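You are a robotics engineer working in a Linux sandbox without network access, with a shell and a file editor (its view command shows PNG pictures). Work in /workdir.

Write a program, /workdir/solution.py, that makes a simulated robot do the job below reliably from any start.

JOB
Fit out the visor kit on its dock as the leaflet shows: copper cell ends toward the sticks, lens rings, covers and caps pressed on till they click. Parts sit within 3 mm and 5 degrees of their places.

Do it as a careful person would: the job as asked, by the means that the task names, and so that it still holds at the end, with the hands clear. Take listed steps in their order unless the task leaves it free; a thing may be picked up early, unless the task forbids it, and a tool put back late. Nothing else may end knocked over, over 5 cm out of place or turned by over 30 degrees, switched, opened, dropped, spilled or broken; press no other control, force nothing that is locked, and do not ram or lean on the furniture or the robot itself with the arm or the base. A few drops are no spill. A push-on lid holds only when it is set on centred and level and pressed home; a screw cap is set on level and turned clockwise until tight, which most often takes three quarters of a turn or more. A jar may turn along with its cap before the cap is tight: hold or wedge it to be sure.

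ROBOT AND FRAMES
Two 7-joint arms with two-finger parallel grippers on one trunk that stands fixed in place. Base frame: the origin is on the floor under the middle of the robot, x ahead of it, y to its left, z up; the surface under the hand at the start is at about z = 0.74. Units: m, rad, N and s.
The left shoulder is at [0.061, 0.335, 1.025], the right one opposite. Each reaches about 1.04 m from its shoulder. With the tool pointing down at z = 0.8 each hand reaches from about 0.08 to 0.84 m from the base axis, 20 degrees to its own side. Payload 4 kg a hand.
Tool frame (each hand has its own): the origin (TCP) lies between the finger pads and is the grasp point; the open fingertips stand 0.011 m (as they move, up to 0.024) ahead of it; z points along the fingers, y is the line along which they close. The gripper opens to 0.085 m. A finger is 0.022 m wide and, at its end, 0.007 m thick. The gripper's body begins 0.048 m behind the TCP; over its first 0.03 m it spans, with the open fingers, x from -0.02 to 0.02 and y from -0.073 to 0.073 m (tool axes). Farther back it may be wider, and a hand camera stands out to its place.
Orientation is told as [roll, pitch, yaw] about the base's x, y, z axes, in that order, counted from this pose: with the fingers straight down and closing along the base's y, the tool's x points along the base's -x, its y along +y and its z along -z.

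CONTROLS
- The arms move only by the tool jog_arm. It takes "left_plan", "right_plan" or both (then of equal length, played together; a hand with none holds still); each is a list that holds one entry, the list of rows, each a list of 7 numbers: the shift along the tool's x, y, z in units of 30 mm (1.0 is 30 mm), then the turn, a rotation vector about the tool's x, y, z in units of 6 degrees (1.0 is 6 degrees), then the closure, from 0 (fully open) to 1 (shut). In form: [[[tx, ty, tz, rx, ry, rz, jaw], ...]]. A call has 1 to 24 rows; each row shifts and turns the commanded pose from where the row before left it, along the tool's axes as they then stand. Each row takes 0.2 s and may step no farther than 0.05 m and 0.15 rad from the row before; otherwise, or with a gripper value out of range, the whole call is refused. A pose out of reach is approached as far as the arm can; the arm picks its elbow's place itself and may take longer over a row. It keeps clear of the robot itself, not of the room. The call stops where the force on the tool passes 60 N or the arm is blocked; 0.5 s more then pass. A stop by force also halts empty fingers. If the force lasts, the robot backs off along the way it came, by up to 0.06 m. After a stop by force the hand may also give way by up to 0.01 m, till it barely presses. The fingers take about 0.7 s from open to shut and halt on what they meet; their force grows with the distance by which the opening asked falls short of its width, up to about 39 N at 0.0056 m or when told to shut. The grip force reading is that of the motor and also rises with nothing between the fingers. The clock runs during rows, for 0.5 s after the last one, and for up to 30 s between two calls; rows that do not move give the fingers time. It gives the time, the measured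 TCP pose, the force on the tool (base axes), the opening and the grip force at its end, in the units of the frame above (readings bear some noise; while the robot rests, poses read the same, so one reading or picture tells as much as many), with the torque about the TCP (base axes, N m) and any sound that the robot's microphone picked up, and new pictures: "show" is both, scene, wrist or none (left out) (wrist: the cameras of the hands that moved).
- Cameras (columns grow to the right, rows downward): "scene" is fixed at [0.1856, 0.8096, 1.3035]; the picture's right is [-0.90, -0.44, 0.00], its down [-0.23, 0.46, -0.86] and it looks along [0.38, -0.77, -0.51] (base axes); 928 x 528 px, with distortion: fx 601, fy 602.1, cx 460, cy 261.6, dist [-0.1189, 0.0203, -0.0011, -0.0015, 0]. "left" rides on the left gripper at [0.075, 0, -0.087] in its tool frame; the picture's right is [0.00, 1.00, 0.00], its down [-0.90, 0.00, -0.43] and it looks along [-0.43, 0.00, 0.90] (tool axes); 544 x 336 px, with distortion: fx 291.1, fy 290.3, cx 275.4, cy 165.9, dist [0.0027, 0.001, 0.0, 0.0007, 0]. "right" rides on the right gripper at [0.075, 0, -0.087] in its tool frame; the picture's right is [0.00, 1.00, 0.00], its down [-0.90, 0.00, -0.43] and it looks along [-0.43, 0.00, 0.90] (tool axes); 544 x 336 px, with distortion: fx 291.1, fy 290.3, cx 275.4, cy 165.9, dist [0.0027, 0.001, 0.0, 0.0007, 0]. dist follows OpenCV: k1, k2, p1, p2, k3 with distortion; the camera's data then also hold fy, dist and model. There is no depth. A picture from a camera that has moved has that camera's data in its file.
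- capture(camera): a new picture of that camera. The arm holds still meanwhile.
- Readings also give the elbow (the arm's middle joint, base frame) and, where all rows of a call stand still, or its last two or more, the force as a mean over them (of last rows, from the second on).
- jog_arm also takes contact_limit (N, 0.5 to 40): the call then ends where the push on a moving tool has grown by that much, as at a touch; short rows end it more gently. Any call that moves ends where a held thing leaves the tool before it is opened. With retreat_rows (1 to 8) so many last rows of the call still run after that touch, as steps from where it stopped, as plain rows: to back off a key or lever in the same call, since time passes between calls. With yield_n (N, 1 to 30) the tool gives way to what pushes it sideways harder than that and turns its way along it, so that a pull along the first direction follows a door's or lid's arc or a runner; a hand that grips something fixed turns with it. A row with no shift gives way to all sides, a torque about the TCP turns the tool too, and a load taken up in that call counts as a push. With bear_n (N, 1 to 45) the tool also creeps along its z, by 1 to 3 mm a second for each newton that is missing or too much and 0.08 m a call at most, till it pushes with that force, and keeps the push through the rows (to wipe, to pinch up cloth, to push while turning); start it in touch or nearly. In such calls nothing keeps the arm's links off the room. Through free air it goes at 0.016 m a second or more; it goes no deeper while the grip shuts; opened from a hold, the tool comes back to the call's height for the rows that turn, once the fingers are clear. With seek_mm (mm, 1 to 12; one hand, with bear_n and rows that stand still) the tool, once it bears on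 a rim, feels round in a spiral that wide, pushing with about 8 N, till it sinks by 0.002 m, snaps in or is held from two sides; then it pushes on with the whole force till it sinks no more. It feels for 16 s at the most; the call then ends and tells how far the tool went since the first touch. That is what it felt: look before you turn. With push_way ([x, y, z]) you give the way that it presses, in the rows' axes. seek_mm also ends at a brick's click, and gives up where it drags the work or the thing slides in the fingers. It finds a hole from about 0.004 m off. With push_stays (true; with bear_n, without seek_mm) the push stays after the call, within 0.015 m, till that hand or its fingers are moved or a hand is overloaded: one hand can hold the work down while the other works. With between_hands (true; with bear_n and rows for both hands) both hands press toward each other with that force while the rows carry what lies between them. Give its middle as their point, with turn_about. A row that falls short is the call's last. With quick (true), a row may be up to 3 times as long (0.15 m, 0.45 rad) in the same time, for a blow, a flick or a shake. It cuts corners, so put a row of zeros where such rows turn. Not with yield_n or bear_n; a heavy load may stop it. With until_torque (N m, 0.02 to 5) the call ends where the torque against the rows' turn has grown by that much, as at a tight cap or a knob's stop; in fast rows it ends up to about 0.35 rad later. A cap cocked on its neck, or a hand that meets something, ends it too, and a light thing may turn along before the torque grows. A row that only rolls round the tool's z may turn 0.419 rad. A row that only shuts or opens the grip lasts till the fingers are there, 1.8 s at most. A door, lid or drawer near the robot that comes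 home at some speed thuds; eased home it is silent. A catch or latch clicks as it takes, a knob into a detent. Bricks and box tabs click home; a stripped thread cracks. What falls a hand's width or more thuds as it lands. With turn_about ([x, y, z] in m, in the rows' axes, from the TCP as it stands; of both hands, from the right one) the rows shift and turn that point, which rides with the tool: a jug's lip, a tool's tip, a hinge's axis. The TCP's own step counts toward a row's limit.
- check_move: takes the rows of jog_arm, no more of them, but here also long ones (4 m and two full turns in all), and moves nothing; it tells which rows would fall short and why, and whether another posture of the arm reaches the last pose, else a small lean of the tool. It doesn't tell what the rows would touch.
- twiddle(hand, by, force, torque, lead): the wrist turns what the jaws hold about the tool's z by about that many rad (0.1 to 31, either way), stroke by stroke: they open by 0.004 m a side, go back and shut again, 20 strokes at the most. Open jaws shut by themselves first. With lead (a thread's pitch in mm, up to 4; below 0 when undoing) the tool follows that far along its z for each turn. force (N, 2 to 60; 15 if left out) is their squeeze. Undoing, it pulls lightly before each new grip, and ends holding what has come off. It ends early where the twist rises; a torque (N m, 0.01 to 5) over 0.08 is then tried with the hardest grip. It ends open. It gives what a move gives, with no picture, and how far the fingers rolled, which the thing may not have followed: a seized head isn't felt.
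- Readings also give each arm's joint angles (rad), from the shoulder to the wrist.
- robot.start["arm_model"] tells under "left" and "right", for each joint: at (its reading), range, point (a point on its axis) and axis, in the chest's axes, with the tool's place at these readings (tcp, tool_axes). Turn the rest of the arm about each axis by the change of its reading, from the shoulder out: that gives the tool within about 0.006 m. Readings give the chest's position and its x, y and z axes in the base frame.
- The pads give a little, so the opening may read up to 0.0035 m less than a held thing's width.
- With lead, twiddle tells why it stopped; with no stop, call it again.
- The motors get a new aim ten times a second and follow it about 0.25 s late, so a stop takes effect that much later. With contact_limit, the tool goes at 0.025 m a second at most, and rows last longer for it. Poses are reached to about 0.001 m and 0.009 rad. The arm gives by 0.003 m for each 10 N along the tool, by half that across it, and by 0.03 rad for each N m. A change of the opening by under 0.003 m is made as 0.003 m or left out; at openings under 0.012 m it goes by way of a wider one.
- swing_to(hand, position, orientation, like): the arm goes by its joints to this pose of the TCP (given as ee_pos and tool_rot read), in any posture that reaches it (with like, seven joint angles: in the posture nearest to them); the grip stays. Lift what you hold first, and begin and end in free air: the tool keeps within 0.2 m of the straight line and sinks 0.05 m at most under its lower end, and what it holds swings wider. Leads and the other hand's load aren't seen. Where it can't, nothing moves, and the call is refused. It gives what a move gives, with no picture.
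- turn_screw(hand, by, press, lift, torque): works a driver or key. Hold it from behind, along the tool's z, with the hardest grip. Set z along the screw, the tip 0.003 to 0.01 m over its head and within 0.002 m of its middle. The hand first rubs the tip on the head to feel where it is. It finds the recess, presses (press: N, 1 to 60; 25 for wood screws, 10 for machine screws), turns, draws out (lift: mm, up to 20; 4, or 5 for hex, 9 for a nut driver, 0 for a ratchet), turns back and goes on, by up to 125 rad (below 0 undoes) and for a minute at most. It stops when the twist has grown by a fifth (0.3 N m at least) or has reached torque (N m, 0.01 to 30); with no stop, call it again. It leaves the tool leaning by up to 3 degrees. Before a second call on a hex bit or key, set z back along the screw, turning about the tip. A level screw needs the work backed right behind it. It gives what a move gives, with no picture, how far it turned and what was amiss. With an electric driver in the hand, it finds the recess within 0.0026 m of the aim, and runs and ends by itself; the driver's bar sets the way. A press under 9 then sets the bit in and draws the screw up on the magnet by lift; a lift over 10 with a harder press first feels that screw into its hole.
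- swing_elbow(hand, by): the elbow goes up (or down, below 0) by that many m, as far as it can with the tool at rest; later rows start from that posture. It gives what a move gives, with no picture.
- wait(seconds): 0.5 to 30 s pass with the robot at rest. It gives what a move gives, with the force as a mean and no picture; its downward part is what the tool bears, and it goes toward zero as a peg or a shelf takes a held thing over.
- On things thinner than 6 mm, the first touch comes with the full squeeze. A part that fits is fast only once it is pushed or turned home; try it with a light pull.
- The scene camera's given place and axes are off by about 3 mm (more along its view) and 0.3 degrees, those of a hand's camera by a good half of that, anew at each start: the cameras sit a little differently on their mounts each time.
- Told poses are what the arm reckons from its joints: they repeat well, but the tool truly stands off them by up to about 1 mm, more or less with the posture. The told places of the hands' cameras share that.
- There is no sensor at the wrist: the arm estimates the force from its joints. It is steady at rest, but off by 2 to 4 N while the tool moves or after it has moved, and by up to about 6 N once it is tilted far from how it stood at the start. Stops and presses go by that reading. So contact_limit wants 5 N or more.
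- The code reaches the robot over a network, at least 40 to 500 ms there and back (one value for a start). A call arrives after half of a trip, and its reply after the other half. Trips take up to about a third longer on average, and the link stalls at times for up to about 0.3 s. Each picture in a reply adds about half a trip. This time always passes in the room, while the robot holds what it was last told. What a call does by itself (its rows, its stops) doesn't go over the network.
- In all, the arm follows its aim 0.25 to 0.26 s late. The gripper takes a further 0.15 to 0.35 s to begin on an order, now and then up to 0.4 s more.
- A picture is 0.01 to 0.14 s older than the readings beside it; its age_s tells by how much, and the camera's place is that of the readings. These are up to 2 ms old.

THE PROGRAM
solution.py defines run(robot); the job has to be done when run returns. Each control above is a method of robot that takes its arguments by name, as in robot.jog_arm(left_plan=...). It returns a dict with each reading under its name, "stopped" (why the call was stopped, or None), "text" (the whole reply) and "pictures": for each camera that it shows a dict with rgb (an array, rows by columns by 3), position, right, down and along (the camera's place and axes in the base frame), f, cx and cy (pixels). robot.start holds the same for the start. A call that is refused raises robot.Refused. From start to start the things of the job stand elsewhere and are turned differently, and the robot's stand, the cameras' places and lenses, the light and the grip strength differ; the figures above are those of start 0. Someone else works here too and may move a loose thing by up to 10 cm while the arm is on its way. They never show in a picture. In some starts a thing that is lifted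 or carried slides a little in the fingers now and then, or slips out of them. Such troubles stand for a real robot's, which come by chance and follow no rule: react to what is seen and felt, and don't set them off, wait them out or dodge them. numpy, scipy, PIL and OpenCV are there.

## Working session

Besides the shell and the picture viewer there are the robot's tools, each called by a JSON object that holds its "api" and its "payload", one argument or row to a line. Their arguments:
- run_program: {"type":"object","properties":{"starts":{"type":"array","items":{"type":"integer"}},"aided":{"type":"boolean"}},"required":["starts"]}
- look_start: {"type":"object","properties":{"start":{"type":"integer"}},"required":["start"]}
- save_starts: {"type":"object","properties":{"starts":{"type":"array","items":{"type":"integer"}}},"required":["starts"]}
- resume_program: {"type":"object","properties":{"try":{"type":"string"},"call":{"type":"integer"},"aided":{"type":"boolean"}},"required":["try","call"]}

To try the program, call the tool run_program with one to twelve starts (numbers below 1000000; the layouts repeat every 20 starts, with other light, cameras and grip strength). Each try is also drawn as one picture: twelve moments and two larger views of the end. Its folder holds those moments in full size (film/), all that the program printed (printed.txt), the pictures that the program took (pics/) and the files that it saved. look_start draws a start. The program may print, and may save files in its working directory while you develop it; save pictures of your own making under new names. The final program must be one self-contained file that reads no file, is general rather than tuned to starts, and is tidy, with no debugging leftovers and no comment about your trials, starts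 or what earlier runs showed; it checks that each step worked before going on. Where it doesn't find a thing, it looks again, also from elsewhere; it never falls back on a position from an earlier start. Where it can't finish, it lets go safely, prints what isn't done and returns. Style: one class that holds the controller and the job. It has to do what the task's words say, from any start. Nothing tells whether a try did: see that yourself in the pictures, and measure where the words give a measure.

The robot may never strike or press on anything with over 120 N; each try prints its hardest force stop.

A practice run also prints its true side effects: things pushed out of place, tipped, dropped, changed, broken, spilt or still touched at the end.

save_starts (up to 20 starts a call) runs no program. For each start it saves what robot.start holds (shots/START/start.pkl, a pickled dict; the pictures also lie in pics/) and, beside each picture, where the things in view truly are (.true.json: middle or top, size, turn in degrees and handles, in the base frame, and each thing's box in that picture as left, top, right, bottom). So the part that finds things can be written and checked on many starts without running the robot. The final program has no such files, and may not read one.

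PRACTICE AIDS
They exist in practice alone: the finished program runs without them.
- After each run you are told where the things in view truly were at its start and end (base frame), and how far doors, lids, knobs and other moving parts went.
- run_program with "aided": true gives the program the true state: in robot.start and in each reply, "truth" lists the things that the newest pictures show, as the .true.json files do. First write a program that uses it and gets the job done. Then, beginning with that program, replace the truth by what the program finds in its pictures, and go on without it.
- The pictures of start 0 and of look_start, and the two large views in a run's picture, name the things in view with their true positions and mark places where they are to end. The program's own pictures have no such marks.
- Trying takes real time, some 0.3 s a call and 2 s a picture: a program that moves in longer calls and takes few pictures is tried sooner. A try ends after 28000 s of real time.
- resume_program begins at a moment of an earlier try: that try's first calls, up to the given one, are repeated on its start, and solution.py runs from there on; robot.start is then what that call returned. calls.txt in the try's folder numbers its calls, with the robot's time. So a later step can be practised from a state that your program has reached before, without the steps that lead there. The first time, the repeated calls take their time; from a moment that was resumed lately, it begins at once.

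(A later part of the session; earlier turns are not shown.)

View /workdir/v/a.png

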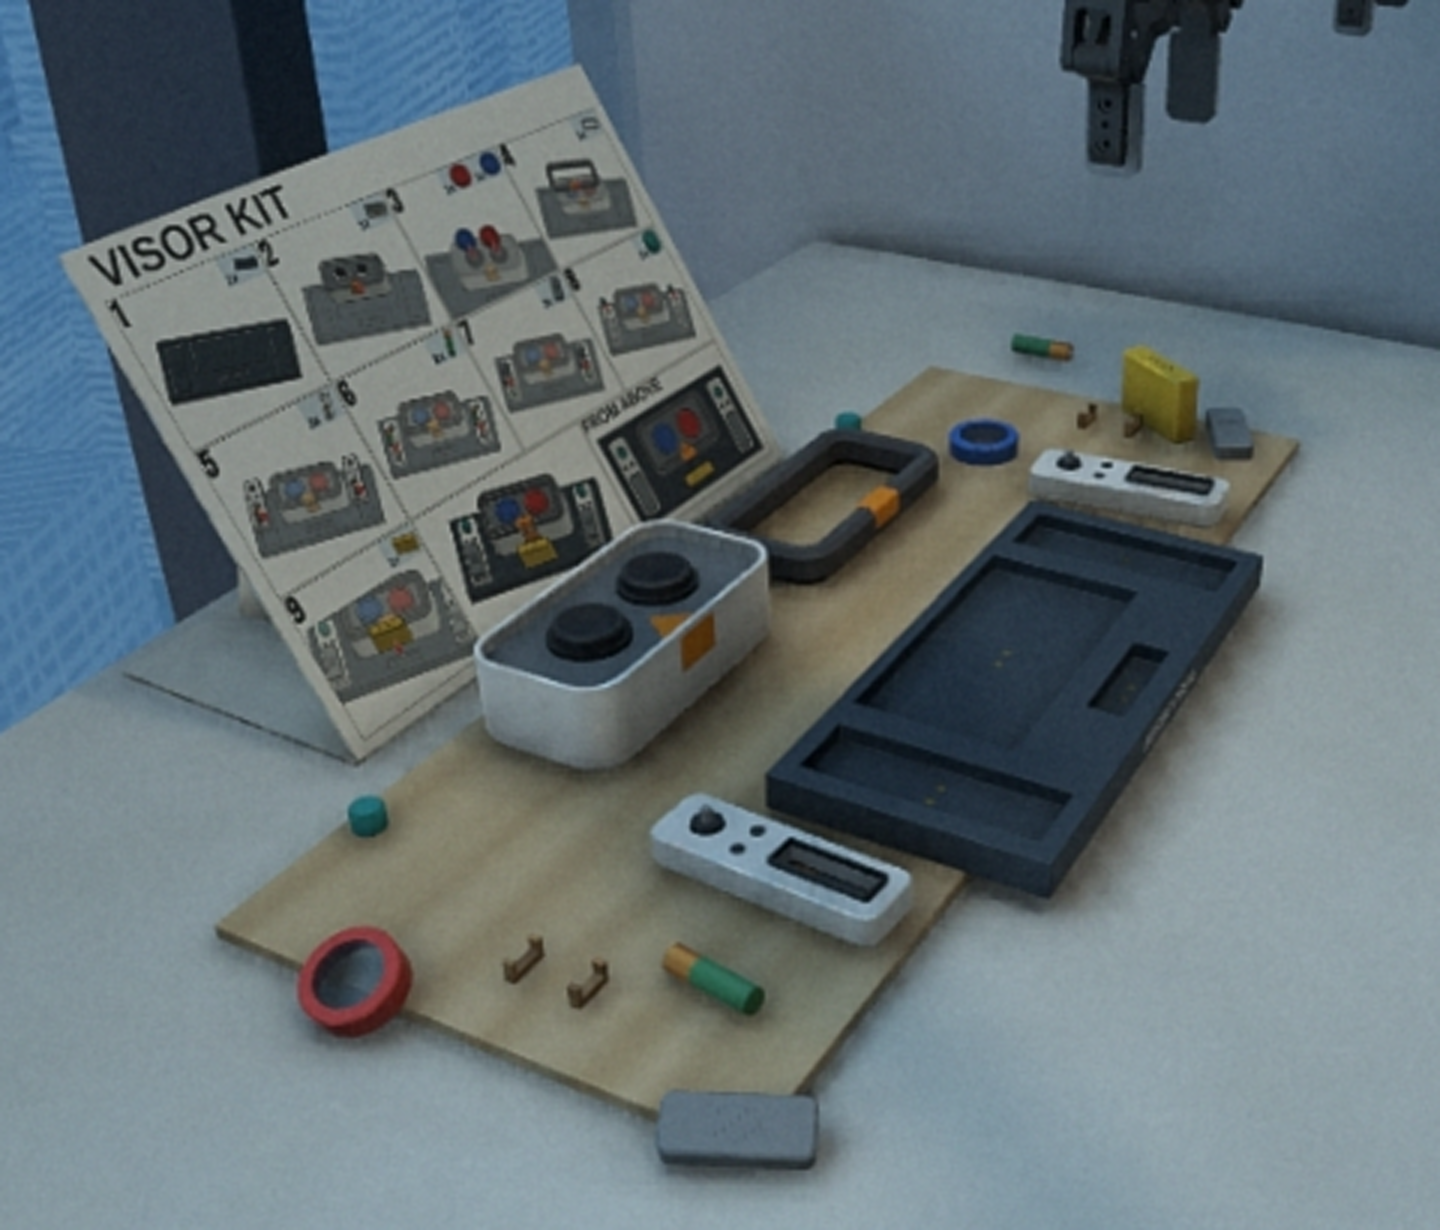

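View /workdir/v/b.png

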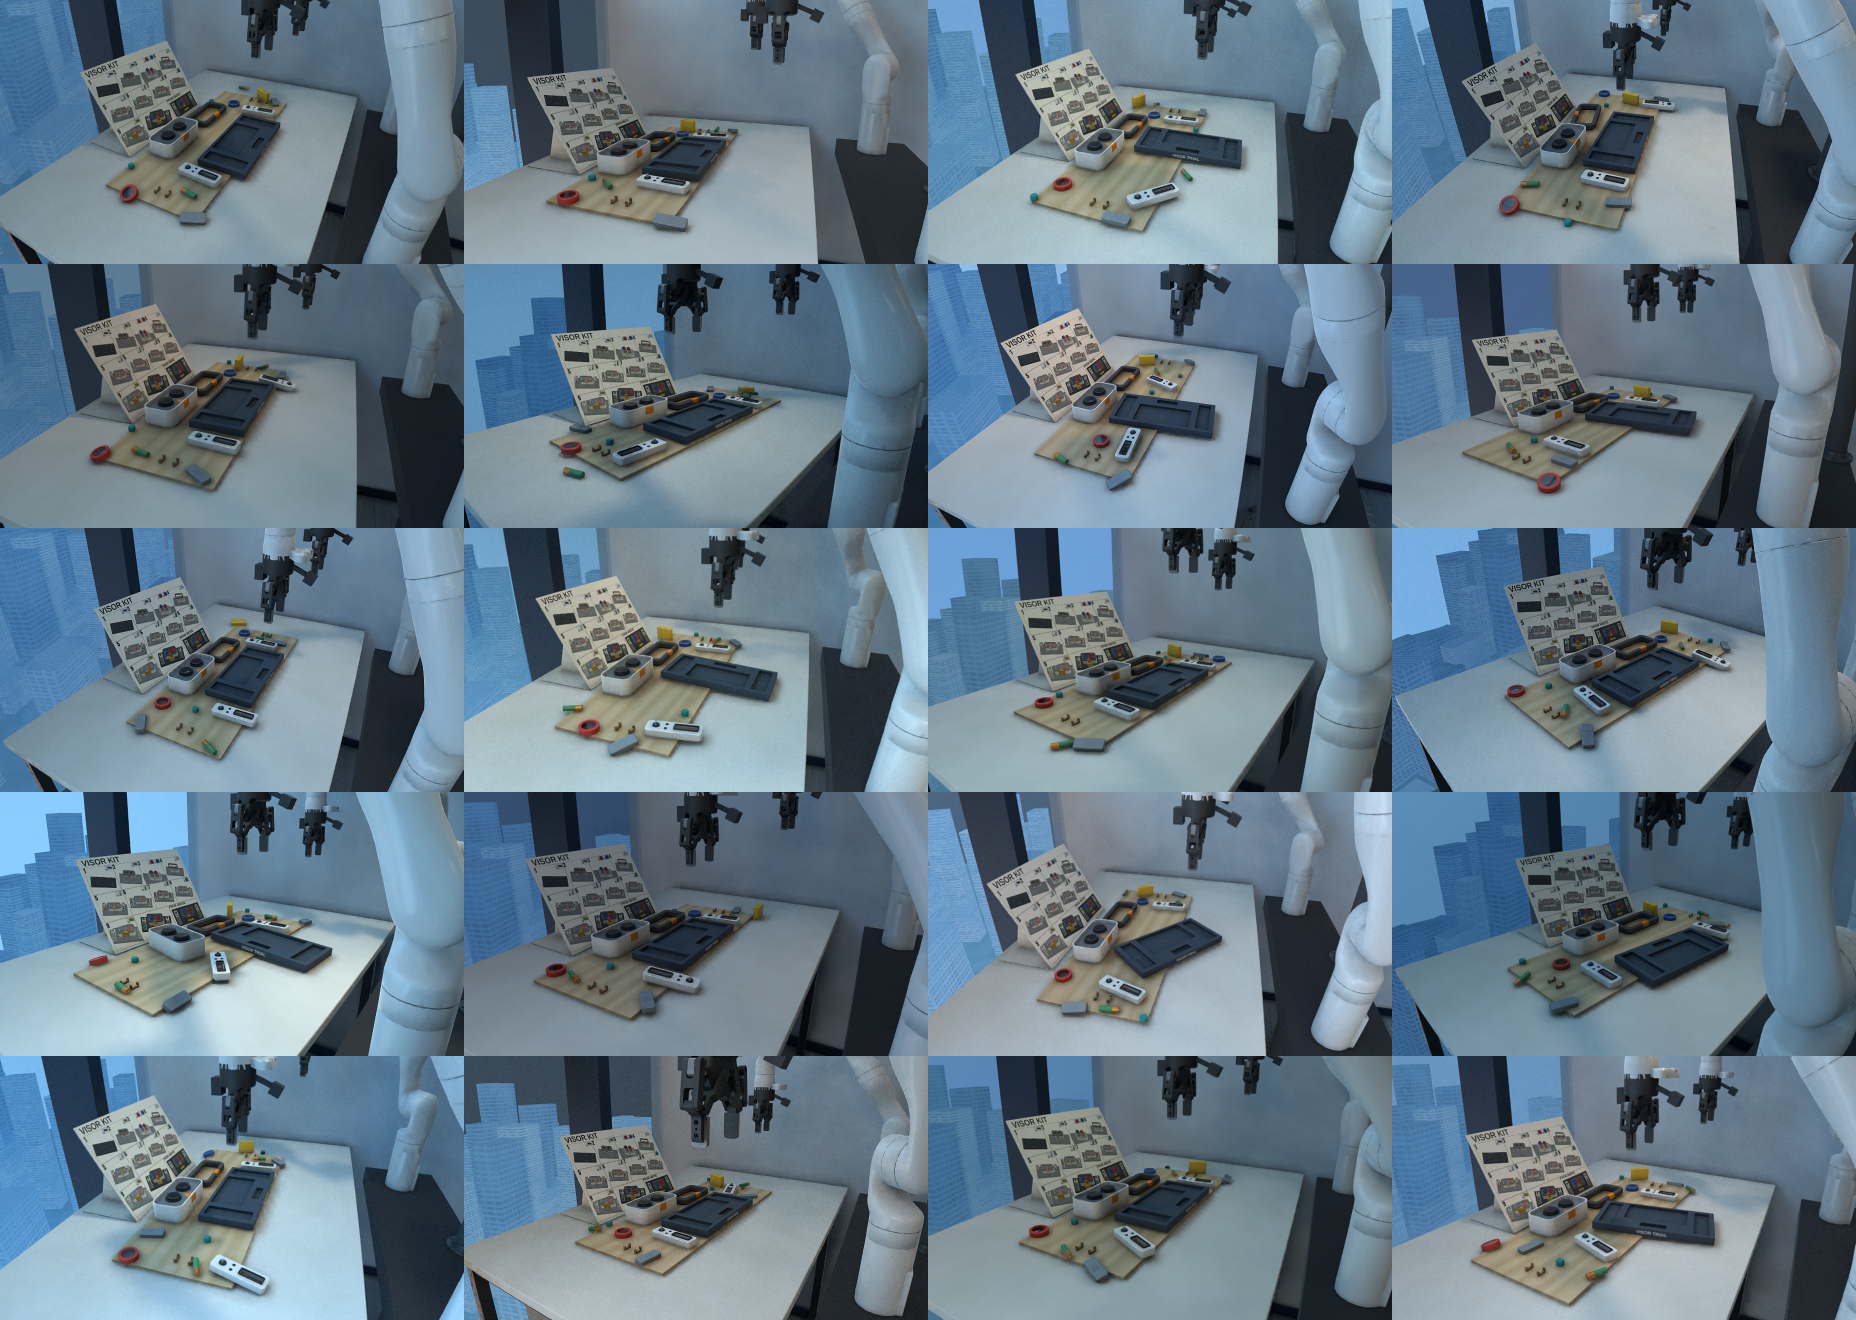

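```bash
cd /workdir; cat > tab.py <<'E'
import json,glob,collections
T=collections.defaultdict(list)
for s in range(20):
    seen={}
    for c in ['scene','left','right']:
        for t in json.load(open(f'shots/{s}/pics/000_{c}.true.json'))['things']:
            seen[(t['name'],tuple(t['centre']))]=t
    for k,t in sorted(seen.items()):
        T[t['name']].append((s,t))
for n,l in T.items():
    print(n, l[0][1]['size'], set(k for s,t in l for k in t))
    for s,t in l: print('  ',s,*t['centre'],t['yaw'],t['tilt'],*t['foot_top_z'])
E
python3 tab.py
```

```text
battery cell [0.014, 0.05, 0.014] {'centre', 'tilt', 'name', 'box', 'foot_top_z', 'yaw', 'size'}
   0 0.554 0.32 0.756 -100.0 0 0.749 0.763
   0 0.726 -0.423 0.747 -89.0 128 0.737 0.757
   1 0.632 -0.395 0.756 -177.0 0 0.749 0.763
   1 0.751 0.22 0.756 -131.0 0 0.749 0.763
   2 0.465 0.162 0.747 -138.0 4 0.74 0.755
   2 0.724 -0.343 0.753 -3.0 16 0.74 0.767
   3 0.643 -0.395 0.756 136.0 0 0.749 0.763
   3 0.759 0.257 0.756 -74.0 0 0.749 0.763
   4 0.625 -0.367 0.756 150.0 0 0.749 0.763
   4 0.759 0.308 0.756 -103.0 0 0.749 0.763
   5 0.583 0.487 0.747 -74.0 23 0.738 0.756
   5 0.6 -0.23 0.756 -73.0 0 0.749 0.763
   6 0.623 -0.198 0.756 35.0 0 0.749 0.763
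   6 0.696 0.386 0.756 -106.0 0 0.749 0.763
   7 0.606 -0.281 0.756 -113.0 0 0.749 0.763
   7 0.693 0.37 0.756 62.0 0 0.749 0.763
   8 0.514 0.336 0.756 -116.0 0 0.749 0.763
   8 0.636 -0.296 0.756 -82.0 0 0.749 0.763
   9 0.578 -0.354 0.756 -15.0 0 0.749 0.763
   9 0.79 0.268 0.756 116.0 0 0.749 0.763
   10 0.558 0.425 0.747 -34.0 45 0.737 0.757
   10 0.708 -0.226 0.756 56.0 0 0.749 0.763
   11 0.599 0.32 0.756 46.0 0 0.749 0.763
   11 0.623 -0.226 0.756 -134.0 0 0.749 0.763
   12 0.614 0.37 0.756 84.0 0 0.749 0.763
   12 0.62 -0.303 0.761 90.0 0 0.754 0.768
   13 0.603 -0.3 0.756 -131.0 0 0.749 0.763
   13 0.756 0.306 0.756 68.0 0 0.749 0.763
   14 0.588 0.38 0.756 100.0 0 0.749 0.763
   14 0.786 -0.296 0.756 -178.0 0 0.749 0.763
   15 0.622 -0.421 0.747 -100.0 112 0.738 0.756
   15 0.699 0.347 0.755 -2.0 19 0.74 0.769
   16 0.579 -0.387 0.756 -81.0 0 0.749 0.763
   16 0.582 0.261 0.756 26.0 0 0.749 0.763
   17 0.607 -0.277 0.756 157.0 0 0.749 0.763
   17 0.798 0.379 0.754 87.0 17 0.74 0.768
   18 0.648 0.48 0.756 57.0 0 0.749 0.763
   18 0.682 -0.178 0.756 34.0 0 0.749 0.763
   19 0.542 -0.322 0.756 52.0 0 0.749 0.763
   19 0.544 0.291 0.756 -26.0 0 0.749 0.763
blue lens ring [0.049, 0.049, 0.014] {'centre', 'tilt', 'name', 'box', 'foot_top_z', 'yaw', 'size'}
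   0 0.685 -0.228 0.756 -90.0 0 0.749 0.762
   1 0.742 -0.285 0.756 -89.0 0 0.749 0.762
   2 0.69 -0.212 0.756 -91.0 0 0.749 0.762
   3 0.747 -0.385 0.756 74.0 0 0.749 0.762
   4 0.731 -0.26 0.756 -91.0 0 0.749 0.762
   5 0.674 -0.183 0.756 -91.0 0 0.749 0.762
   6 0.7 -0.355 0.754 78.0 18 0.738 0.769
   7 0.705 -0.178 0.756 53.0 0 0.749 0.762
   8 0.709 -0.317 0.756 -11.0 0 0.749 0.762
   9 0.685 -0.278 0.756 -90.0 0 0.749 0.762
   10 0.539 -0.334 0.756 -2.0 0 0.749 0.762
   11 0.718 -0.224 0.756 9.0 0 0.749 0.762
   12 0.688 -0.253 0.756 -178.0 0 0.749 0.762
   13 0.744 -0.261 0.756 -89.0 0 0.749 0.762
   14 0.685 -0.228 0.756 -90.0 0 0.749 0.762
   15 0.685 -0.278 0.756 -90.0 0 0.749 0.762
   16 0.795 -0.382 0.754 -18.0 20 0.738 0.771
   17 0.766 -0.283 0.754 92.0 17 0.739 0.768
   18 0.782 -0.16 0.756 143.0 0 0.749 0.762
   19 0.735 -0.228 0.756 -90.0 0 0.749 0.762
cell cover [0.028, 0.064, 0.012] {'centre', 'tilt', 'name', 'box', 'foot_top_z', 'yaw', 'size'}
   0 0.498 0.387 0.751 115.0 20 0.74 0.763
   0 0.536 -0.321 0.755 -154.0 0 0.749 0.761
   1 0.539 0.331 0.752 96.0 15 0.739 0.764
   1 0.57 -0.409 0.754 27.0 15 0.739 0.77
   2 0.511 -0.304 0.755 -177.0 0 0.749 0.761
   2 0.57 0.401 0.755 91.0 0 0.749 0.761
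   3 0.496 -0.406 0.751 -86.0 18 0.74 0.763
   3 0.508 0.262 0.755 102.0 0 0.749 0.761
   4 0.538 -0.3 0.755 3.0 0 0.749 0.761
   4 0.594 0.338 0.755 59.0 0 0.749 0.761
   5 0.766 -0.251 0.755 -148.0 0 0.749 0.761
   5 0.78 0.342 0.755 -76.0 0 0.749 0.761
   6 0.512 0.398 0.754 -39.0 15 0.739 0.768
   6 0.519 -0.352 0.754 -143.0 16 0.739 0.769
   7 0.501 -0.266 0.755 59.0 0 0.749 0.761
   7 0.53 0.36 0.755 -92.0 0 0.749 0.761
   8 0.542 -0.292 0.755 -88.0 0 0.749 0.761
   8 0.729 0.344 0.755 -144.0 0 0.749 0.761
   9 0.5 -0.35 0.755 -141.0 0 0.749 0.761
   9 0.594 0.35 0.753 141.0 14 0.739 0.767
   10 0.508 0.396 0.751 121.0 21 0.74 0.761
   10 0.629 -0.358 0.752 80.0 20 0.74 0.764
   11 0.486 0.339 0.754 56.0 15 0.739 0.769
   11 0.508 -0.345 0.755 40.0 0 0.749 0.761
   12 0.482 0.332 0.752 0.0 27 0.74 0.763
   12 0.498 -0.349 0.753 -4.0 14 0.739 0.766
   13 0.544 0.301 0.755 -137.0 0 0.749 0.761
   13 0.624 -0.378 0.755 9.0 0 0.749 0.761
   14 0.548 -0.337 0.755 -115.0 0 0.749 0.761
   14 0.675 0.398 0.753 107.0 21 0.739 0.767
   15 0.519 -0.337 0.755 -57.0 0 0.749 0.761
   15 0.531 0.34 0.755 162.0 0 0.749 0.761
   16 0.502 -0.375 0.755 44.0 0 0.749 0.761
   16 0.741 0.178 0.755 -74.0 0 0.749 0.761
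   17 0.533 -0.141 0.755 133.0 0 0.749 0.761
   17 0.556 0.433 0.755 171.0 0 0.749 0.761
   18 0.482 -0.218 0.752 7.0 23 0.74 0.764
   18 0.552 0.501 0.753 -119.0 16 0.739 0.766
   19 0.615 -0.357 0.751 -92.0 25 0.74 0.763
   19 0.75 0.278 0.755 169.0 0 0.749 0.761
charging dock [0.33, 0.156, 0.024] {'centre', 'tilt', 'name', 'box', 'foot_top_z', 'yaw', 'size'}
   0 0.526 0.032 0.76 -89.0 1 0.746 0.774
   1 0.627 -0.036 0.761 -89.0 0 0.749 0.773
   2 0.491 0.009 0.759 -176.0 2 0.739 0.778
   3 0.572 -0.028 0.761 -90.0 0 0.749 0.773
   4 0.623 -0.008 0.761 -91.0 0 0.749 0.773
   5 0.563 0.068 0.761 -91.0 0 0.749 0.773
   6 0.494 0.094 0.759 7.0 1 0.744 0.774
   7 0.5 -0.004 0.759 9.0 1 0.744 0.774
   8 0.561 -0.017 0.761 -89.0 0 0.749 0.773
   9 0.482 -0.041 0.759 -3.0 2 0.739 0.778
   10 0.572 0.022 0.761 -90.0 0 0.749 0.773
   11 0.572 0.022 0.761 -90.0 0 0.749 0.773
   12 0.487 -0.055 0.759 175.0 2 0.739 0.778
   13 0.628 -0.013 0.761 -89.0 0 0.749 0.773
   14 0.502 0.069 0.76 -128.0 3 0.74 0.779
   15 0.493 -0.037 0.759 83.0 3 0.742 0.776
   16 0.572 -0.078 0.761 -90.0 0 0.749 0.773
   17 0.569 0.093 0.761 -91.0 0 0.749 0.773
   18 0.572 0.122 0.761 -90.0 0 0.749 0.773
   19 0.54 -0.004 0.759 -163.0 2 0.739 0.779
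control wand [0.04, 0.13, 0.031] {'centre', 'tilt', 'name', 'box', 'foot_top_z', 'yaw', 'size'}
   0 0.565 -0.2 0.764 -86.0 0 0.749 0.78
   0 0.565 0.244 0.764 -94.0 0 0.749 0.78
   1 0.618 0.186 0.764 -93.0 0 0.749 0.78
   1 0.622 -0.258 0.764 -85.0 0 0.749 0.78
   2 0.516 0.299 0.764 -45.0 0 0.749 0.78
   2 0.57 -0.182 0.764 -87.0 0 0.749 0.78
   3 0.495 -0.318 0.764 93.0 0 0.749 0.78
   3 0.565 0.194 0.764 -94.0 0 0.749 0.78
   4 0.537 -0.209 0.765 89.0 9 0.74 0.79
   4 0.606 0.217 0.764 -93.0 0 0.749 0.78
   5 0.532 0.342 0.764 174.0 0 0.749 0.78
   5 0.554 -0.154 0.764 -87.0 0 0.749 0.78
   6 0.542 0.271 0.764 -174.0 0 0.749 0.78
   6 0.569 -0.102 0.764 70.0 0 0.749 0.78
   7 0.566 -0.148 0.764 -87.0 0 0.749 0.78
   7 0.573 0.296 0.764 -95.0 0 0.749 0.78
   8 0.509 0.201 0.764 -88.0 0 0.749 0.78
   8 0.6 -0.242 0.764 -90.0 0 0.749 0.78
   9 0.506 0.273 0.764 -81.0 0 0.749 0.78
   9 0.565 -0.25 0.764 -86.0 0 0.749 0.78
   10 0.565 -0.2 0.764 -86.0 0 0.749 0.78
   10 0.565 0.244 0.764 -94.0 0 0.749 0.78
   11 0.483 -0.198 0.764 98.0 8 0.739 0.788
   11 0.587 0.241 0.764 -97.0 0 0.749 0.78
   12 0.511 0.153 0.764 -137.0 0 0.749 0.78
   12 0.565 -0.2 0.764 -86.0 0 0.749 0.78
   13 0.543 0.207 0.765 104.0 8 0.739 0.79
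   13 0.623 -0.235 0.764 -85.0 0 0.749 0.78
   14 0.565 -0.2 0.764 -86.0 0 0.749 0.78
   14 0.581 0.309 0.764 -106.0 0 0.749 0.78
   15 0.503 -0.267 0.764 -89.0 0 0.749 0.78
   15 0.565 0.194 0.764 -94.0 0 0.749 0.78
   16 0.484 0.258 0.764 -101.0 8 0.739 0.788
   16 0.565 -0.3 0.764 -86.0 0 0.749 0.78
   17 0.564 0.315 0.764 -95.0 0 0.749 0.78
   17 0.62 -0.156 0.764 -163.0 0 0.749 0.78
   18 0.539 0.373 0.764 -118.0 0 0.749 0.78
   18 0.565 -0.1 0.764 -86.0 0 0.749 0.78
   19 0.608 0.201 0.764 -109.0 0 0.749 0.78
   19 0.615 -0.2 0.764 -86.0 0 0.749 0.78
face pad [0.176, 0.092, 0.026] {'centre', 'tilt', 'name', 'box', 'foot_top_z', 'yaw', 'size'}
   0 0.732 -0.088 0.762 -90.0 0 0.749 0.775
   1 0.788 -0.144 0.762 -89.0 0 0.749 0.775
   2 0.739 -0.072 0.762 -91.0 0 0.749 0.775
   3 0.743 -0.148 0.762 100.0 0 0.749 0.775
   4 0.781 -0.121 0.762 -91.0 0 0.749 0.775
   5 0.722 -0.044 0.762 -91.0 0 0.749 0.775
   6 0.732 -0.088 0.762 -90.0 0 0.749 0.775
   7 0.735 -0.038 0.762 -91.0 0 0.749 0.775
   8 0.722 -0.125 0.762 -89.0 0 0.749 0.775
   9 0.732 -0.138 0.762 -90.0 0 0.749 0.775
   10 0.732 -0.088 0.762 -90.0 0 0.749 0.775
   11 0.732 -0.088 0.762 -90.0 0 0.749 0.775
   12 0.732 -0.088 0.762 -90.0 0 0.749 0.775
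   13 0.789 -0.121 0.762 -89.0 0 0.749 0.775
   14 0.732 -0.088 0.762 -90.0 0 0.749 0.775
   15 0.732 -0.138 0.762 -90.0 0 0.749 0.775
   16 0.732 -0.188 0.762 -90.0 0 0.749 0.775
   17 0.728 -0.018 0.762 -91.0 0 0.749 0.775
   18 0.732 0.012 0.762 -90.0 0 0.749 0.775
   19 0.782 -0.088 0.762 -90.0 0 0.749 0.775
power pack [0.07, 0.02, 0.048] {'centre', 'tilt', 'name', 'box', 'foot_top_z', 'yaw', 'size'}
   0 0.591 -0.323 0.773 146.0 0 0.749 0.797
   1 0.743 -0.35 0.773 154.0 0 0.749 0.797
   2 0.793 -0.303 0.773 -112.0 0 0.749 0.797
   3 0.612 -0.32 0.773 -16.0 0 0.749 0.797
   4 0.718 -0.333 0.773 94.0 0 0.749 0.797
   5 0.649 -0.338 0.755 -41.0 90 0.739 0.77
   6 0.692 -0.256 0.773 27.0 0 0.749 0.797
   7 0.602 -0.223 0.773 -8.0 0 0.749 0.797
   8 0.789 -0.426 0.75 -153.0 90 0.74 0.76
   9 0.788 -0.316 0.773 163.0 0 0.749 0.797
   10 0.715 -0.288 0.773 -20.0 0 0.749 0.797
   11 0.746 -0.313 0.773 -162.0 0 0.749 0.797
   12 0.785 -0.268 0.773 -55.0 0 0.749 0.797
   13 0.534 -0.373 0.764 92.0 0 0.74 0.788
   14 0.693 -0.3 0.773 -145.0 0 0.749 0.797
   15 0.768 -0.261 0.773 -10.0 0 0.749 0.797
   16 0.653 -0.465 0.77 49.0 13 0.739 0.801
   17 0.71 -0.218 0.773 -21.0 0 0.749 0.797
   18 0.612 -0.247 0.773 21.0 0 0.749 0.797
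   19 0.764 -0.345 0.773 44.0 0 0.749 0.797
red lens ring [0.049, 0.049, 0.014] {'centre', 'tilt', 'name', 'box', 'foot_top_z', 'yaw', 'size'}
   0 0.696 0.394 0.755 -79.0 22 0.738 0.772
   1 0.792 0.317 0.756 163.0 0 0.749 0.762
   2 0.763 0.324 0.756 -126.0 0 0.749 0.762
   3 0.769 0.344 0.755 55.0 22 0.737 0.774
   4 0.848 0.346 0.753 105.0 16 0.738 0.768
   5 0.682 0.431 0.756 -81.0 0 0.749 0.762
   6 0.626 0.283 0.756 41.0 0 0.749 0.762
   7 0.501 0.449 0.752 -145.0 13 0.74 0.765
   8 0.727 0.246 0.756 -64.0 0 0.749 0.762
   9 0.699 0.325 0.756 -5.0 0 0.749 0.762
   10 0.754 0.32 0.756 42.0 0 0.749 0.762
   11 0.777 0.36 0.756 -113.0 0 0.749 0.762
   12 0.796 0.314 0.754 100.0 19 0.739 0.77
   13 0.823 0.305 0.756 -86.0 0 0.749 0.762
   14 0.763 0.294 0.756 -83.0 0 0.749 0.762
   15 0.686 0.23 0.756 -118.0 0 0.749 0.762
   16 0.751 0.274 0.756 143.0 0 0.749 0.762
   17 0.705 0.36 0.756 15.0 0 0.749 0.762
   18 0.775 0.437 0.756 104.0 0 0.749 0.762
   19 0.845 0.325 0.754 -62.0 19 0.737 0.772
stick cap [0.019, 0.019, 0.014] {'centre', 'tilt', 'name', 'box', 'foot_top_z', 'yaw', 'size'}
   0 0.774 0.299 0.756 82.0 0 0.749 0.763
   0 0.784 -0.21 0.756 20.0 0 0.749 0.763
   1 0.646 -0.318 0.756 68.0 0 0.749 0.763
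   1 0.81 0.202 0.756 -1.0 0 0.749 0.763
   2 0.5 -0.125 0.756 -135.0 0 0.749 0.763
   2 0.799 0.399 0.756 41.0 0 0.749 0.763
   3 0.608 0.351 0.747 -158.0 0 0.74 0.754
   3 0.703 -0.272 0.756 -70.0 0 0.749 0.763
   4 0.776 -0.377 0.756 -102.0 0 0.749 0.763
   4 0.842 0.222 0.756 174.0 0 0.749 0.763
   5 0.591 -0.313 0.749 0.0 90 0.736 0.763
   5 0.64 0.347 0.756 175.0 0 0.749 0.763
   6 0.519 -0.194 0.756 -167.0 0 0.749 0.763
   6 0.584 -0.03 0.756 -124.0 0 0.749 0.763
   7 0.677 0.302 0.756 109.0 0 0.749 0.763
   7 0.776 -0.287 0.756 -61.0 0 0.749 0.763
   8 0.608 -0.34 0.756 6.0 0 0.749 0.763
   8 0.623 0.227 0.756 104.0 0 0.749 0.763
   9 0.511 0.191 0.756 140.0 0 0.749 0.763
   9 0.678 -0.394 0.756 -21.0 0 0.749 0.763
   10 0.765 0.259 0.756 175.0 0 0.749 0.763
   10 0.801 -0.298 0.749 -94.0 90 0.738 0.761
   11 0.574 -0.347 0.756 12.0 0 0.749 0.763
   11 0.734 0.278 0.756 -135.0 0 0.749 0.763
   12 0.717 0.253 0.756 81.0 0 0.749 0.763
   12 0.752 -0.343 0.756 117.0 0 0.749 0.763
   13 0.718 0.22 0.756 179.0 0 0.749 0.763
   13 0.829 -0.255 0.756 -73.0 0 0.749 0.763
   14 0.499 0.388 0.756 -103.0 0 0.749 0.763
   14 0.539 -0.252 0.756 130.0 0 0.749 0.763
   15 0.777 0.299 0.756 -72.0 0 0.749 0.763
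   15 0.781 -0.379 0.756 25.0 0 0.749 0.763
   16 0.584 -0.475 0.747 -15.0 180 0.74 0.754
   16 0.595 0.16 0.756 153.0 0 0.749 0.763
   17 0.699 -0.155 0.756 95.0 0 0.749 0.763
   17 0.786 0.333 0.756 -90.0 0 0.749 0.763
   18 0.735 0.349 0.756 -118.0 0 0.749 0.763
   18 0.75 -0.26 0.749 -180.0 90 0.738 0.761
   19 0.64 0.297 0.756 8.0 0 0.749 0.763
   19 0.831 -0.315 0.756 -148.0 0 0.749 0.763
trial visor [0.176, 0.092, 0.057] {'centre', 'tilt', 'name', 'box', 'foot_top_z', 'yaw', 'size'}
   0 0.732 0.127 0.777 -90.0 0 0.749 0.806
   1 0.786 0.071 0.777 -89.0 0 0.749 0.806
   2 0.741 0.143 0.777 -91.0 0 0.749 0.806
   3 0.732 0.077 0.777 -90.0 0 0.749 0.806
   4 0.785 0.094 0.777 -91.0 0 0.749 0.806
   5 0.724 0.171 0.777 -91.0 0 0.749 0.806
   6 0.732 0.127 0.777 -90.0 0 0.749 0.806
   7 0.738 0.177 0.777 -91.0 0 0.749 0.806
   8 0.72 0.09 0.777 -89.0 0 0.749 0.806
   9 0.732 0.077 0.777 -90.0 0 0.749 0.806
   10 0.72 0.118 0.777 -88.0 0 0.749 0.806
   11 0.732 0.127 0.777 -90.0 0 0.749 0.806
   12 0.687 0.128 0.777 -11.0 0 0.749 0.806
   13 0.787 0.094 0.777 -89.0 0 0.749 0.806
   14 0.732 0.127 0.777 -90.0 0 0.749 0.806
   15 0.732 0.077 0.777 -90.0 0 0.749 0.806
   16 0.732 0.027 0.777 -90.0 0 0.749 0.806
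   17 0.73 0.197 0.777 -91.0 0 0.749 0.806
   18 0.732 0.227 0.777 -90.0 0 0.749 0.806
   19 0.782 0.127 0.777 -90.0 0 0.749 0.806
visor kit board [0.74, 0.3, 0.021] {'centre', 'tilt', 'name', 'box', 'foot_top_z', 'yaw', 'size'}
   0 0.64 0.022 0.75 -90.0 0 0.74 0.761
   2 0.648 0.039 0.75 -91.0 0 0.74 0.761
   3 0.64 -0.028 0.75 -90.0 0 0.74 0.761
   4 0.691 -0.01 0.75 -91.0 0 0.74 0.761
   5 0.631 0.067 0.75 -91.0 0 0.74 0.761
   6 0.64 0.022 0.75 -90.0 0 0.74 0.761
   7 0.645 0.073 0.75 -91.0 0 0.74 0.761
   8 0.629 -0.016 0.75 -89.0 0 0.74 0.761
   9 0.64 -0.028 0.75 -90.0 0 0.74 0.761
   10 0.64 0.022 0.75 -90.0 0 0.74 0.761
   11 0.64 0.022 0.75 -90.0 0 0.74 0.761
   12 0.64 0.022 0.75 -90.0 0 0.74 0.761
   13 0.696 -0.012 0.75 -89.0 0 0.74 0.761
   14 0.64 0.022 0.75 -90.0 0 0.74 0.761
   15 0.64 -0.028 0.75 -90.0 0 0.74 0.761
   16 0.64 -0.078 0.75 -90.0 0 0.74 0.761
   17 0.637 0.092 0.75 -91.0 0 0.74 0.761
   18 0.64 0.122 0.75 -90.0 0 0.74 0.761
   19 0.69 0.022 0.75 -90.0 0 0.74 0.761
visor kit leaflet [0.42, 0.193, 0.265] {'centre', 'tilt', 'name', 'box', 'foot_top_z', 'yaw', 'size'}
   3 0.915 -0.028 0.873 -90.0 0 0.74 1.005
```

{"api": "look_start", "payload": {
  "start": 12
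}}

```text
t: 0.0
left_ee_pos: [0.4476, 0.1062, 1.0471]
left_tool_rot: [-0.002, 0.0, 0.0]
left_contact_force: [0.0, 0.0, 0.0]
left_ft_torque: [0.0, 0.0, 0.0]
left_opening: 0.0853
left_grasp_force: 0.0
left_joint angles: [0.052, 0.428, -0.717, 1.422, 0.278, 1.395, 2.368]
left_elbow: [0.2309, 0.328, 1.4101]
right_ee_pos: [0.4989, -0.3807, 1.0008]
right_tool_rot: [-0.002, -0.002, 0.004]
right_contact_force: [0.0, 0.0, 0.0]
right_ft_torque: [0.0, 0.0, 0.0]
right_opening: 0.0853
right_grasp_force: 0.1
right_joint angles: [0.48, 0.44, 0.885, 1.593, -0.351, 1.274, -2.677]
right_elbow: [0.2269, -0.252, 1.403]
chest position: [0.0, 0.0001, 1.0247]
chest axes: [[1.0, 0.0, 0.0], [0.0, 1.0, 0.0], [0.0, 0.0, 1.0]]
pictures: runs/002_start12/pics/000_scene.png, runs/002_start12/pics/000_right.png, runs/002_start12/pics/000_left.png
```

```bash
cd /workdir; cat > solution.py <<'E'
import numpy as np, pickle
from scipy.spatial.transform import Rotation as Rot
R0=np.diag([-1.,1,-1])
def rpy(r): return Rot.from_euler('xyz',r).as_matrix()@R0
class C:
    def __init__(s,robot):
        s.r=robot; s.last=robot.start; s.n=0
    def pose(s,h): return np.array(s.last[h+'_ee_pos']), rpy(s.last[h+'_tool_rot'])
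    def go(s,h,p,R,jaw=0,show='none'):
        p=np.array(p,float)
        while True:
            p0,Ra=s.pose(h)
            rv=Rot.from_matrix(Ra.T@R).as_rotvec()
            n=int(max(1,np.ceil(np.linalg.norm(p-p0)/0.04),np.ceil(np.linalg.norm(rv)/0.14)))
            rows=[];Rc=Ra
            for i in range(min(n,24)):
                rows.append([*(Rc.T@(p-p0)/n/0.03),*(rv/n/np.radians(6)),jaw])
                Rc=Rc@Rot.from_rotvec(rv/n).as_matrix()
            s.last=s.r.jog_arm(**{h+'_plan':[rows]},show=show)
            if n<=24: break
        print('go',h,p,s.last['text'])
    def look(s,h,target,dist,pitch,yaw=0):
        R=rpy([0,pitch,yaw])
        al=R@np.array([-0.43,0,0.9]); 
        cam=np.array(target)-al*dist
        s.go(h,cam-R@np.array([0.075,0,-0.087]),R)
        r=s.r.capture(camera=h)
        print({k:v for k,v in r.items() if k not in('pictures','truth')})
def run(robot):
    c=C(robot)
    print(robot.start['truth'][:2])
    c.go('right',[0.4,-0.35,1.07],rpy([0,0,0]))
    for y in (0.1,-0.06):
        c.look('left',[0.93,y+0.02,0.92],0.22,-0.5)
        c.look('left',[0.87,y+0.02,0.82],0.22,-0.5)
    c.look('left',[0.9,0.02,0.87],0.36,-0.5)
    c.look('left',[0.53,0.03,0.77],0.25,0.44)
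    c.look('left',[0.73,0.127,0.80],0.17,0.2)
    c.look('left',[0.565,0.244,0.77],0.16,0.44)
    c.look('left',[0.73,-0.088,0.77],0.17,0.2)
E
```

```text
(no output)
```

{"api": "run_program", "payload": {
  "starts": [0],
  "aided": true
}}

```text
start 0: the program ran to its end; ended at 29 s after 19 calls; force stops 0; side effects: none; picture: runs/003_start0/film.png
truly, at the start (base frame, m): charging dock middle [0.526, 0.032, 0.76], turned -89.0 degrees; trial visor middle [0.732, 0.127, 0.777], turned -90.0 degrees; face pad middle [0.732, -0.088, 0.762], turned -90.0 degrees; power pack middle [0.591, -0.323, 0.773], turned 146.0 degrees; control wand middle [0.565, 0.244, 0.764], turned -94.0 degrees; battery cell middle [0.554, 0.32, 0.756], turned -100.0 degrees; control wand middle [0.565, -0.2, 0.764], turned -86.0 degrees; battery cell middle [0.726, -0.423, 0.747], turned -89.0 degrees; blue lens ring middle [0.685, -0.228, 0.756], turned -90.0 degrees; cell cover middle [0.498, 0.387, 0.751], turned 115.0 degrees; stick cap middle [0.774, 0.299, 0.756], turned 82.0 degrees; red lens ring middle [0.696, 0.394, 0.755], turned -79.0 degrees; cell cover middle [0.536, -0.321, 0.755], turned -154.0 degrees; stick cap middle [0.784, -0.21, 0.756], turned 20.0 degrees; visor kit board middle [0.64, 0.022, 0.75], turned -90.0 degrees
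truly, at the end (base frame, m): charging dock middle [0.526, 0.032, 0.76], turned -89.0 degrees; trial visor middle [0.732, 0.127, 0.777], turned -90.0 degrees; face pad middle [0.732, -0.088, 0.762], turned -90.0 degrees; power pack middle [0.591, -0.323, 0.773], turned 146.0 degrees; control wand middle [0.565, 0.244, 0.764], turned -94.0 degrees; battery cell middle [0.554, 0.32, 0.756], turned -100.0 degrees; control wand middle [0.565, -0.2, 0.764], turned -86.0 degrees; battery cell middle [0.726, -0.423, 0.747], turned -89.0 degrees; blue lens ring middle [0.685, -0.228, 0.756], turned -90.0 degrees; cell cover middle [0.498, 0.387, 0.751], turned 115.0 degrees; stick cap middle [0.774, 0.299, 0.756], turned 82.0 degrees; red lens ring middle [0.696, 0.394, 0.755], turned -79.0 degrees; cell cover middle [0.536, -0.321, 0.755], turned -154.0 degrees; stick cap middle [0.784, -0.21, 0.756], turned 20.0 degrees; visor kit board middle [0.64, 0.022, 0.75], turned -90.0 degrees; visor kit leaflet middle [0.914, 0.041, 0.873], turned -92.0 degrees
ow 2 (row 2: joint 6 at its end (1 is at the shoulder); short by 0.011 m and 0.0 rad)
right_ee_pos: [0.4003, -0.3496, 1.07]
right_tool_rot: [0.0, -0.002, 0.0]
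right_contact_force: [-0.3, -0.2, -0.4]
right_ft_torque: [-0.06, 0.19, 0.11]
right_opening: 0.0853
right_grasp_force: 0.0
right_joint angles: [-1.129, 0.527, -1.649, 1.672, 0.527, 1.522, 2.58]
right_elbow: [0.137, -0.522, 1.3919]
left joints allow a turn about the tool's z of: [0.349, -5.76]
chest position: [-0.0002, -0.0001, 1.0249]
chest axes: [[1.0, 0.0, 0.0], [0.0, 1.0, 0.0], [0.0, 0.0, 1.0]]
{'stopped': None, 'text': 'taken', 'taken': ''}
go left [0.59488801 0.244      0.81893002] t: 24.4
left_ee_pos: [0.594, 0.2449, 0.8191]
left_tool_rot: [-0.002, 0.442, -0.002]
left_contact_force: [0.9, 0.4, 0.6]
left_ft_torque: [0.19, 0.02, 0.16]
left_opening: 0.0853
left_grasp_force: 0.1
left_joint angles: [-0.002, 1.148, -0.386, 0.808, 0.248, 1.662, 2.868]
left_elbow: [0.4431, 0.3362, 1.2]
right_ee_pos: [0.4004, -0.3496, 1.0698]
right_tool_rot: [0.0, 0.0, 0.002]
right_contact_force: [-0.7, -0.8, 0.5]
right_ft_torque: [0.07, 0.14, 0.07]
right_opening: 0.0853
right_grasp_force: 0.0
right_joint angles: [-1.127, 0.529, -1.649, 1.672, 0.527, 1.522, 2.581]
right_elbow: [0.1372, -0.522, 1.3909]
left joints allow a turn about the tool's z of: [0.349, -6.283]
chest position: [-0.0002, -0.0001, 1.0249]
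chest axes: [[1.0, 0.0001, 0.0], [-0.0001, 1.0, 0.0], [0.0, 0.0, 1.0]]
{'stopped': None, 'text': 'taken', 'taken': ''}
go left [ 0.7449743  -0.088       0.83430692] t: 27.8
left_ee_pos: [0.6526, 0.1196, 0.8256]
left_tool_rot: [-0.002, 0.349, 0.002]
left_contact_force: [0.2, 1.1, 1.1]
left_ft_torque: [-0.12, 0.07, 0.19]
left_opening: 0.0853
left_grasp_force: 0.0
left_joint angles: [0.286, 1.438, -0.36, 0.033, 0.244, 2.004, 2.812]
left_elbow: [0.4619, 0.2179, 1.0831]
left hand out of reach, approached as far as the arm can: row 4 (row 4: joint 4 at its end (1 is at the shoulder); short by 0.008 m and 0.0 rad)
right_ee_pos: [0.4003, -0.3498, 1.0698]
right_tool_rot: [0.0, 0.0, 0.002]
right_contact_force: [-0.3, -0.9, 0.3]
right_ft_torque: [0.1, 0.07, 0.07]
right_opening: 0.0853
right_grasp_force: 0.1
right_joint angles: [-1.129, 0.529, -1.651, 1.674, 0.527, 1.522, 2.581]
right_elbow: [0.1372, -0.522, 1.3909]
left joints allow a turn about the tool's z of: [0.175, -5.76]
chest position: [-0.0002, -0.0001, 1.0249]
chest axes: [[1.0, 0.0, 0.0], [0.0, 1.0, 0.0], [0.0, 0.0, 1.0]]
{'stopped': None, 'text': 'taken', 'taken': ''}
```

```bash
cd /workdir; ls runs/003_start0 runs/003_start0/pics; cat runs/003_start0/calls.txt | cut -c1-200; grep -E "^go|left_ee|left_tool|reach" runs/003_start0/printed.txt
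```

```text
runs/003_start0:
calls.txt
film
film.png
pics
printed.txt
solution.py

runs/003_start0/pics:
000_left.json
000_left.png
000_right.json
000_right.png
000_scene.json
000_scene.png
003_left.json
003_left.png
006_left.json
006_left.png
008_left.json
008_left.png
011_left.json
011_left.png
013_left.json
013_left.png
016_left.json
016_left.png
018_left.json
018_left.png
021_left.json
021_left.png
023_left.json
023_left.png
1 1.2 s jog_arm
2 4.4 s jog_arm
3 4.8 s capture
4 6.8 s jog_arm
5 7.2 s capture
6 10.3 s jog_arm
7 10.7 s capture
8 12.7 s jog_arm
9 13.1 s capture
10 16.0 s jog_arm
11 16.4 s capture
12 19.1 s jog_arm
13 19.4 s capture
14 21.4 s jog_arm
15 21.8 s capture
16 24.4 s jog_arm
17 24.9 s capture
18 27.8 s jog_arm
19 28.2 s capture
go right [ 0.4  -0.35  1.07] t: 1.2
left_ee_pos: [0.4488, 0.1008, 1.0954]
left_tool_rot: [0.0, 0.0, 0.0]
go left [0.85958315 0.12       1.00801492] t: 4.4
left_ee_pos: [0.8592, 0.1192, 1.0089]
left_tool_rot: [0.0, -0.499, 0.002]
go left [0.79958315 0.12       0.90801492] t: 6.8
left_ee_pos: [0.8002, 0.1201, 0.9092]
left_tool_rot: [0.0, -0.504, 0.002]
go left [ 0.85958315 -0.04        1.00801492] t: 10.3
left_ee_pos: [0.8376, 0.0158, 0.9715]
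left_tool_rot: [0.0, -0.505, -0.003]
left hand out of reach, approached as far as the arm can: row 4 (row 4: joint 4 at its end (1 is at the shoulder); short by 0.029 m and 0.0 rad)
go left [ 0.79958315 -0.04        0.90801492] t: 12.7
left_ee_pos: [0.7987, -0.0405, 0.9097]
left_tool_rot: [-0.001, -0.499, -0.002]
go left [0.71634506 0.02       1.03972891] t: 16.0
left_ee_pos: [0.7174, 0.0199, 1.0385]
left_tool_rot: [0.0, -0.496, -0.002]
go left [0.55937522 0.03       0.90869876] t: 19.1
left_ee_pos: [0.5595, 0.0295, 0.9087]
left_tool_rot: [-0.006, 0.436, 0.003]
go left [0.7449743  0.127      0.86430692] t: 21.4
left_ee_pos: [0.6111, 0.057, 0.8944]
left_tool_rot: [0.0, 0.365, 0.0]
left hand out of reach, approached as far as the arm can: row 2 (row 2: joint 6 at its end (1 is at the shoulder); short by 0.011 m and 0.0 rad)
go left [0.59488801 0.244      0.81893002] t: 24.4
left_ee_pos: [0.594, 0.2449, 0.8191]
left_tool_rot: [-0.002, 0.442, -0.002]
go left [ 0.7449743  -0.088       0.83430692] t: 27.8
left_ee_pos: [0.6526, 0.1196, 0.8256]
left_tool_rot: [-0.002, 0.349, 0.002]
left hand out of reach, approached as far as the arm can: row 4 (row 4: joint 4 at its end (1 is at the shoulder); short by 0.008 m and 0.0 rad)
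```

View /workdir/runs/003_start0/film.png

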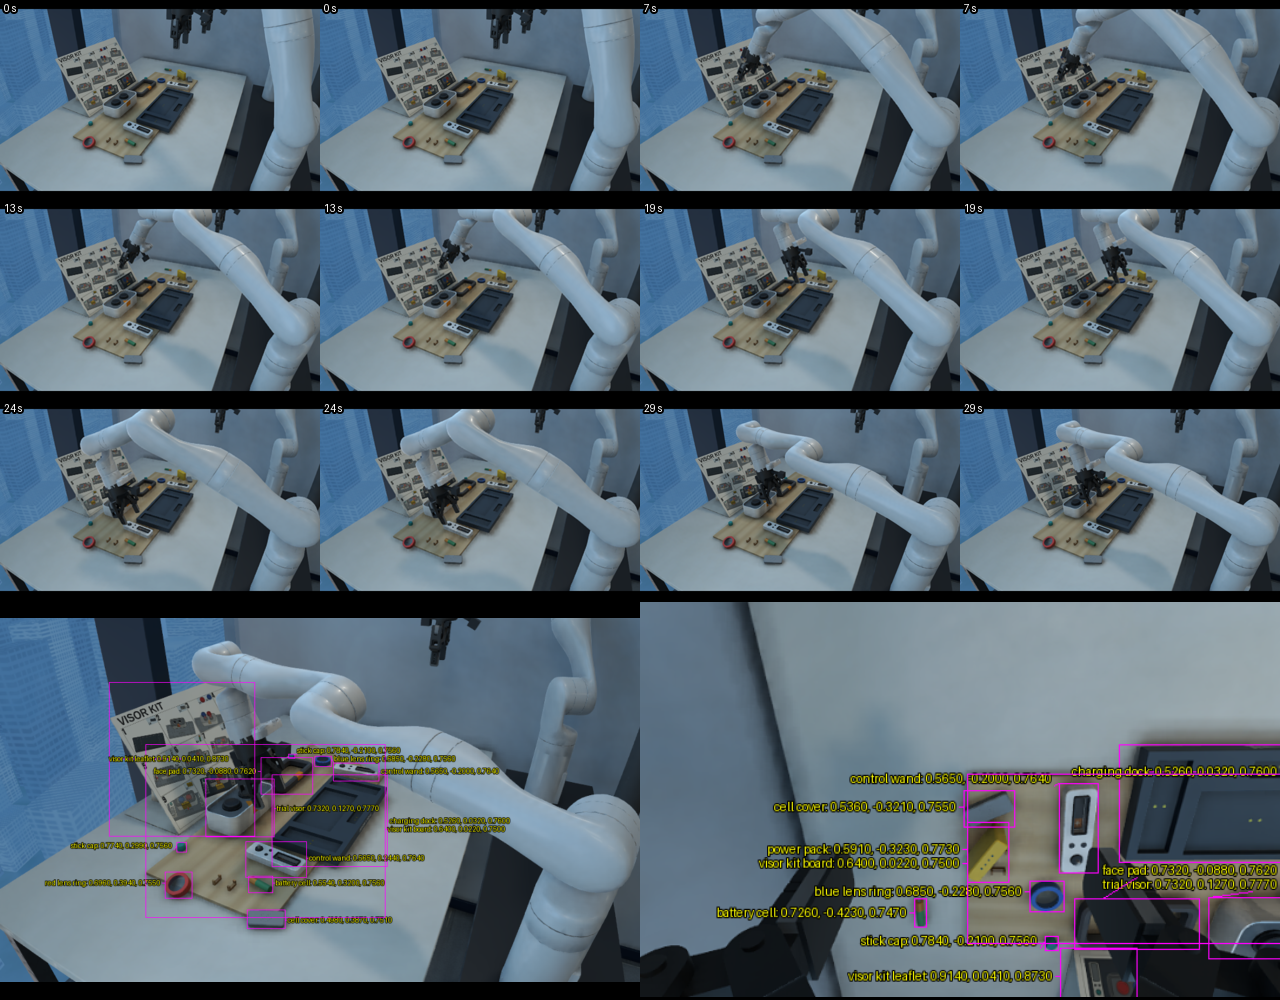

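```bash
cd /workdir; python3 -c "
import cv2,numpy as np
L=lambda n:cv2.imread(f'runs/003_start0/pics/{n:03d}_left.png')
f=lambda i:cv2.resize(i,None,fx=1.8,fy=1.8,interpolation=cv2.INTER_CUBIC)
r=lambda n:f(L(n)[::-1,::-1])
cv2.imwrite('v/a.png',np.vstack([np.hstack([r(3),r(8)]),np.hstack([r(6),r(11)])]))
cv2.imwrite('v/b.png',np.vstack([np.hstack([r(13),r(16)]),np.hstack([r(21),r(23)])]))
"
```

```text
(no output)
```

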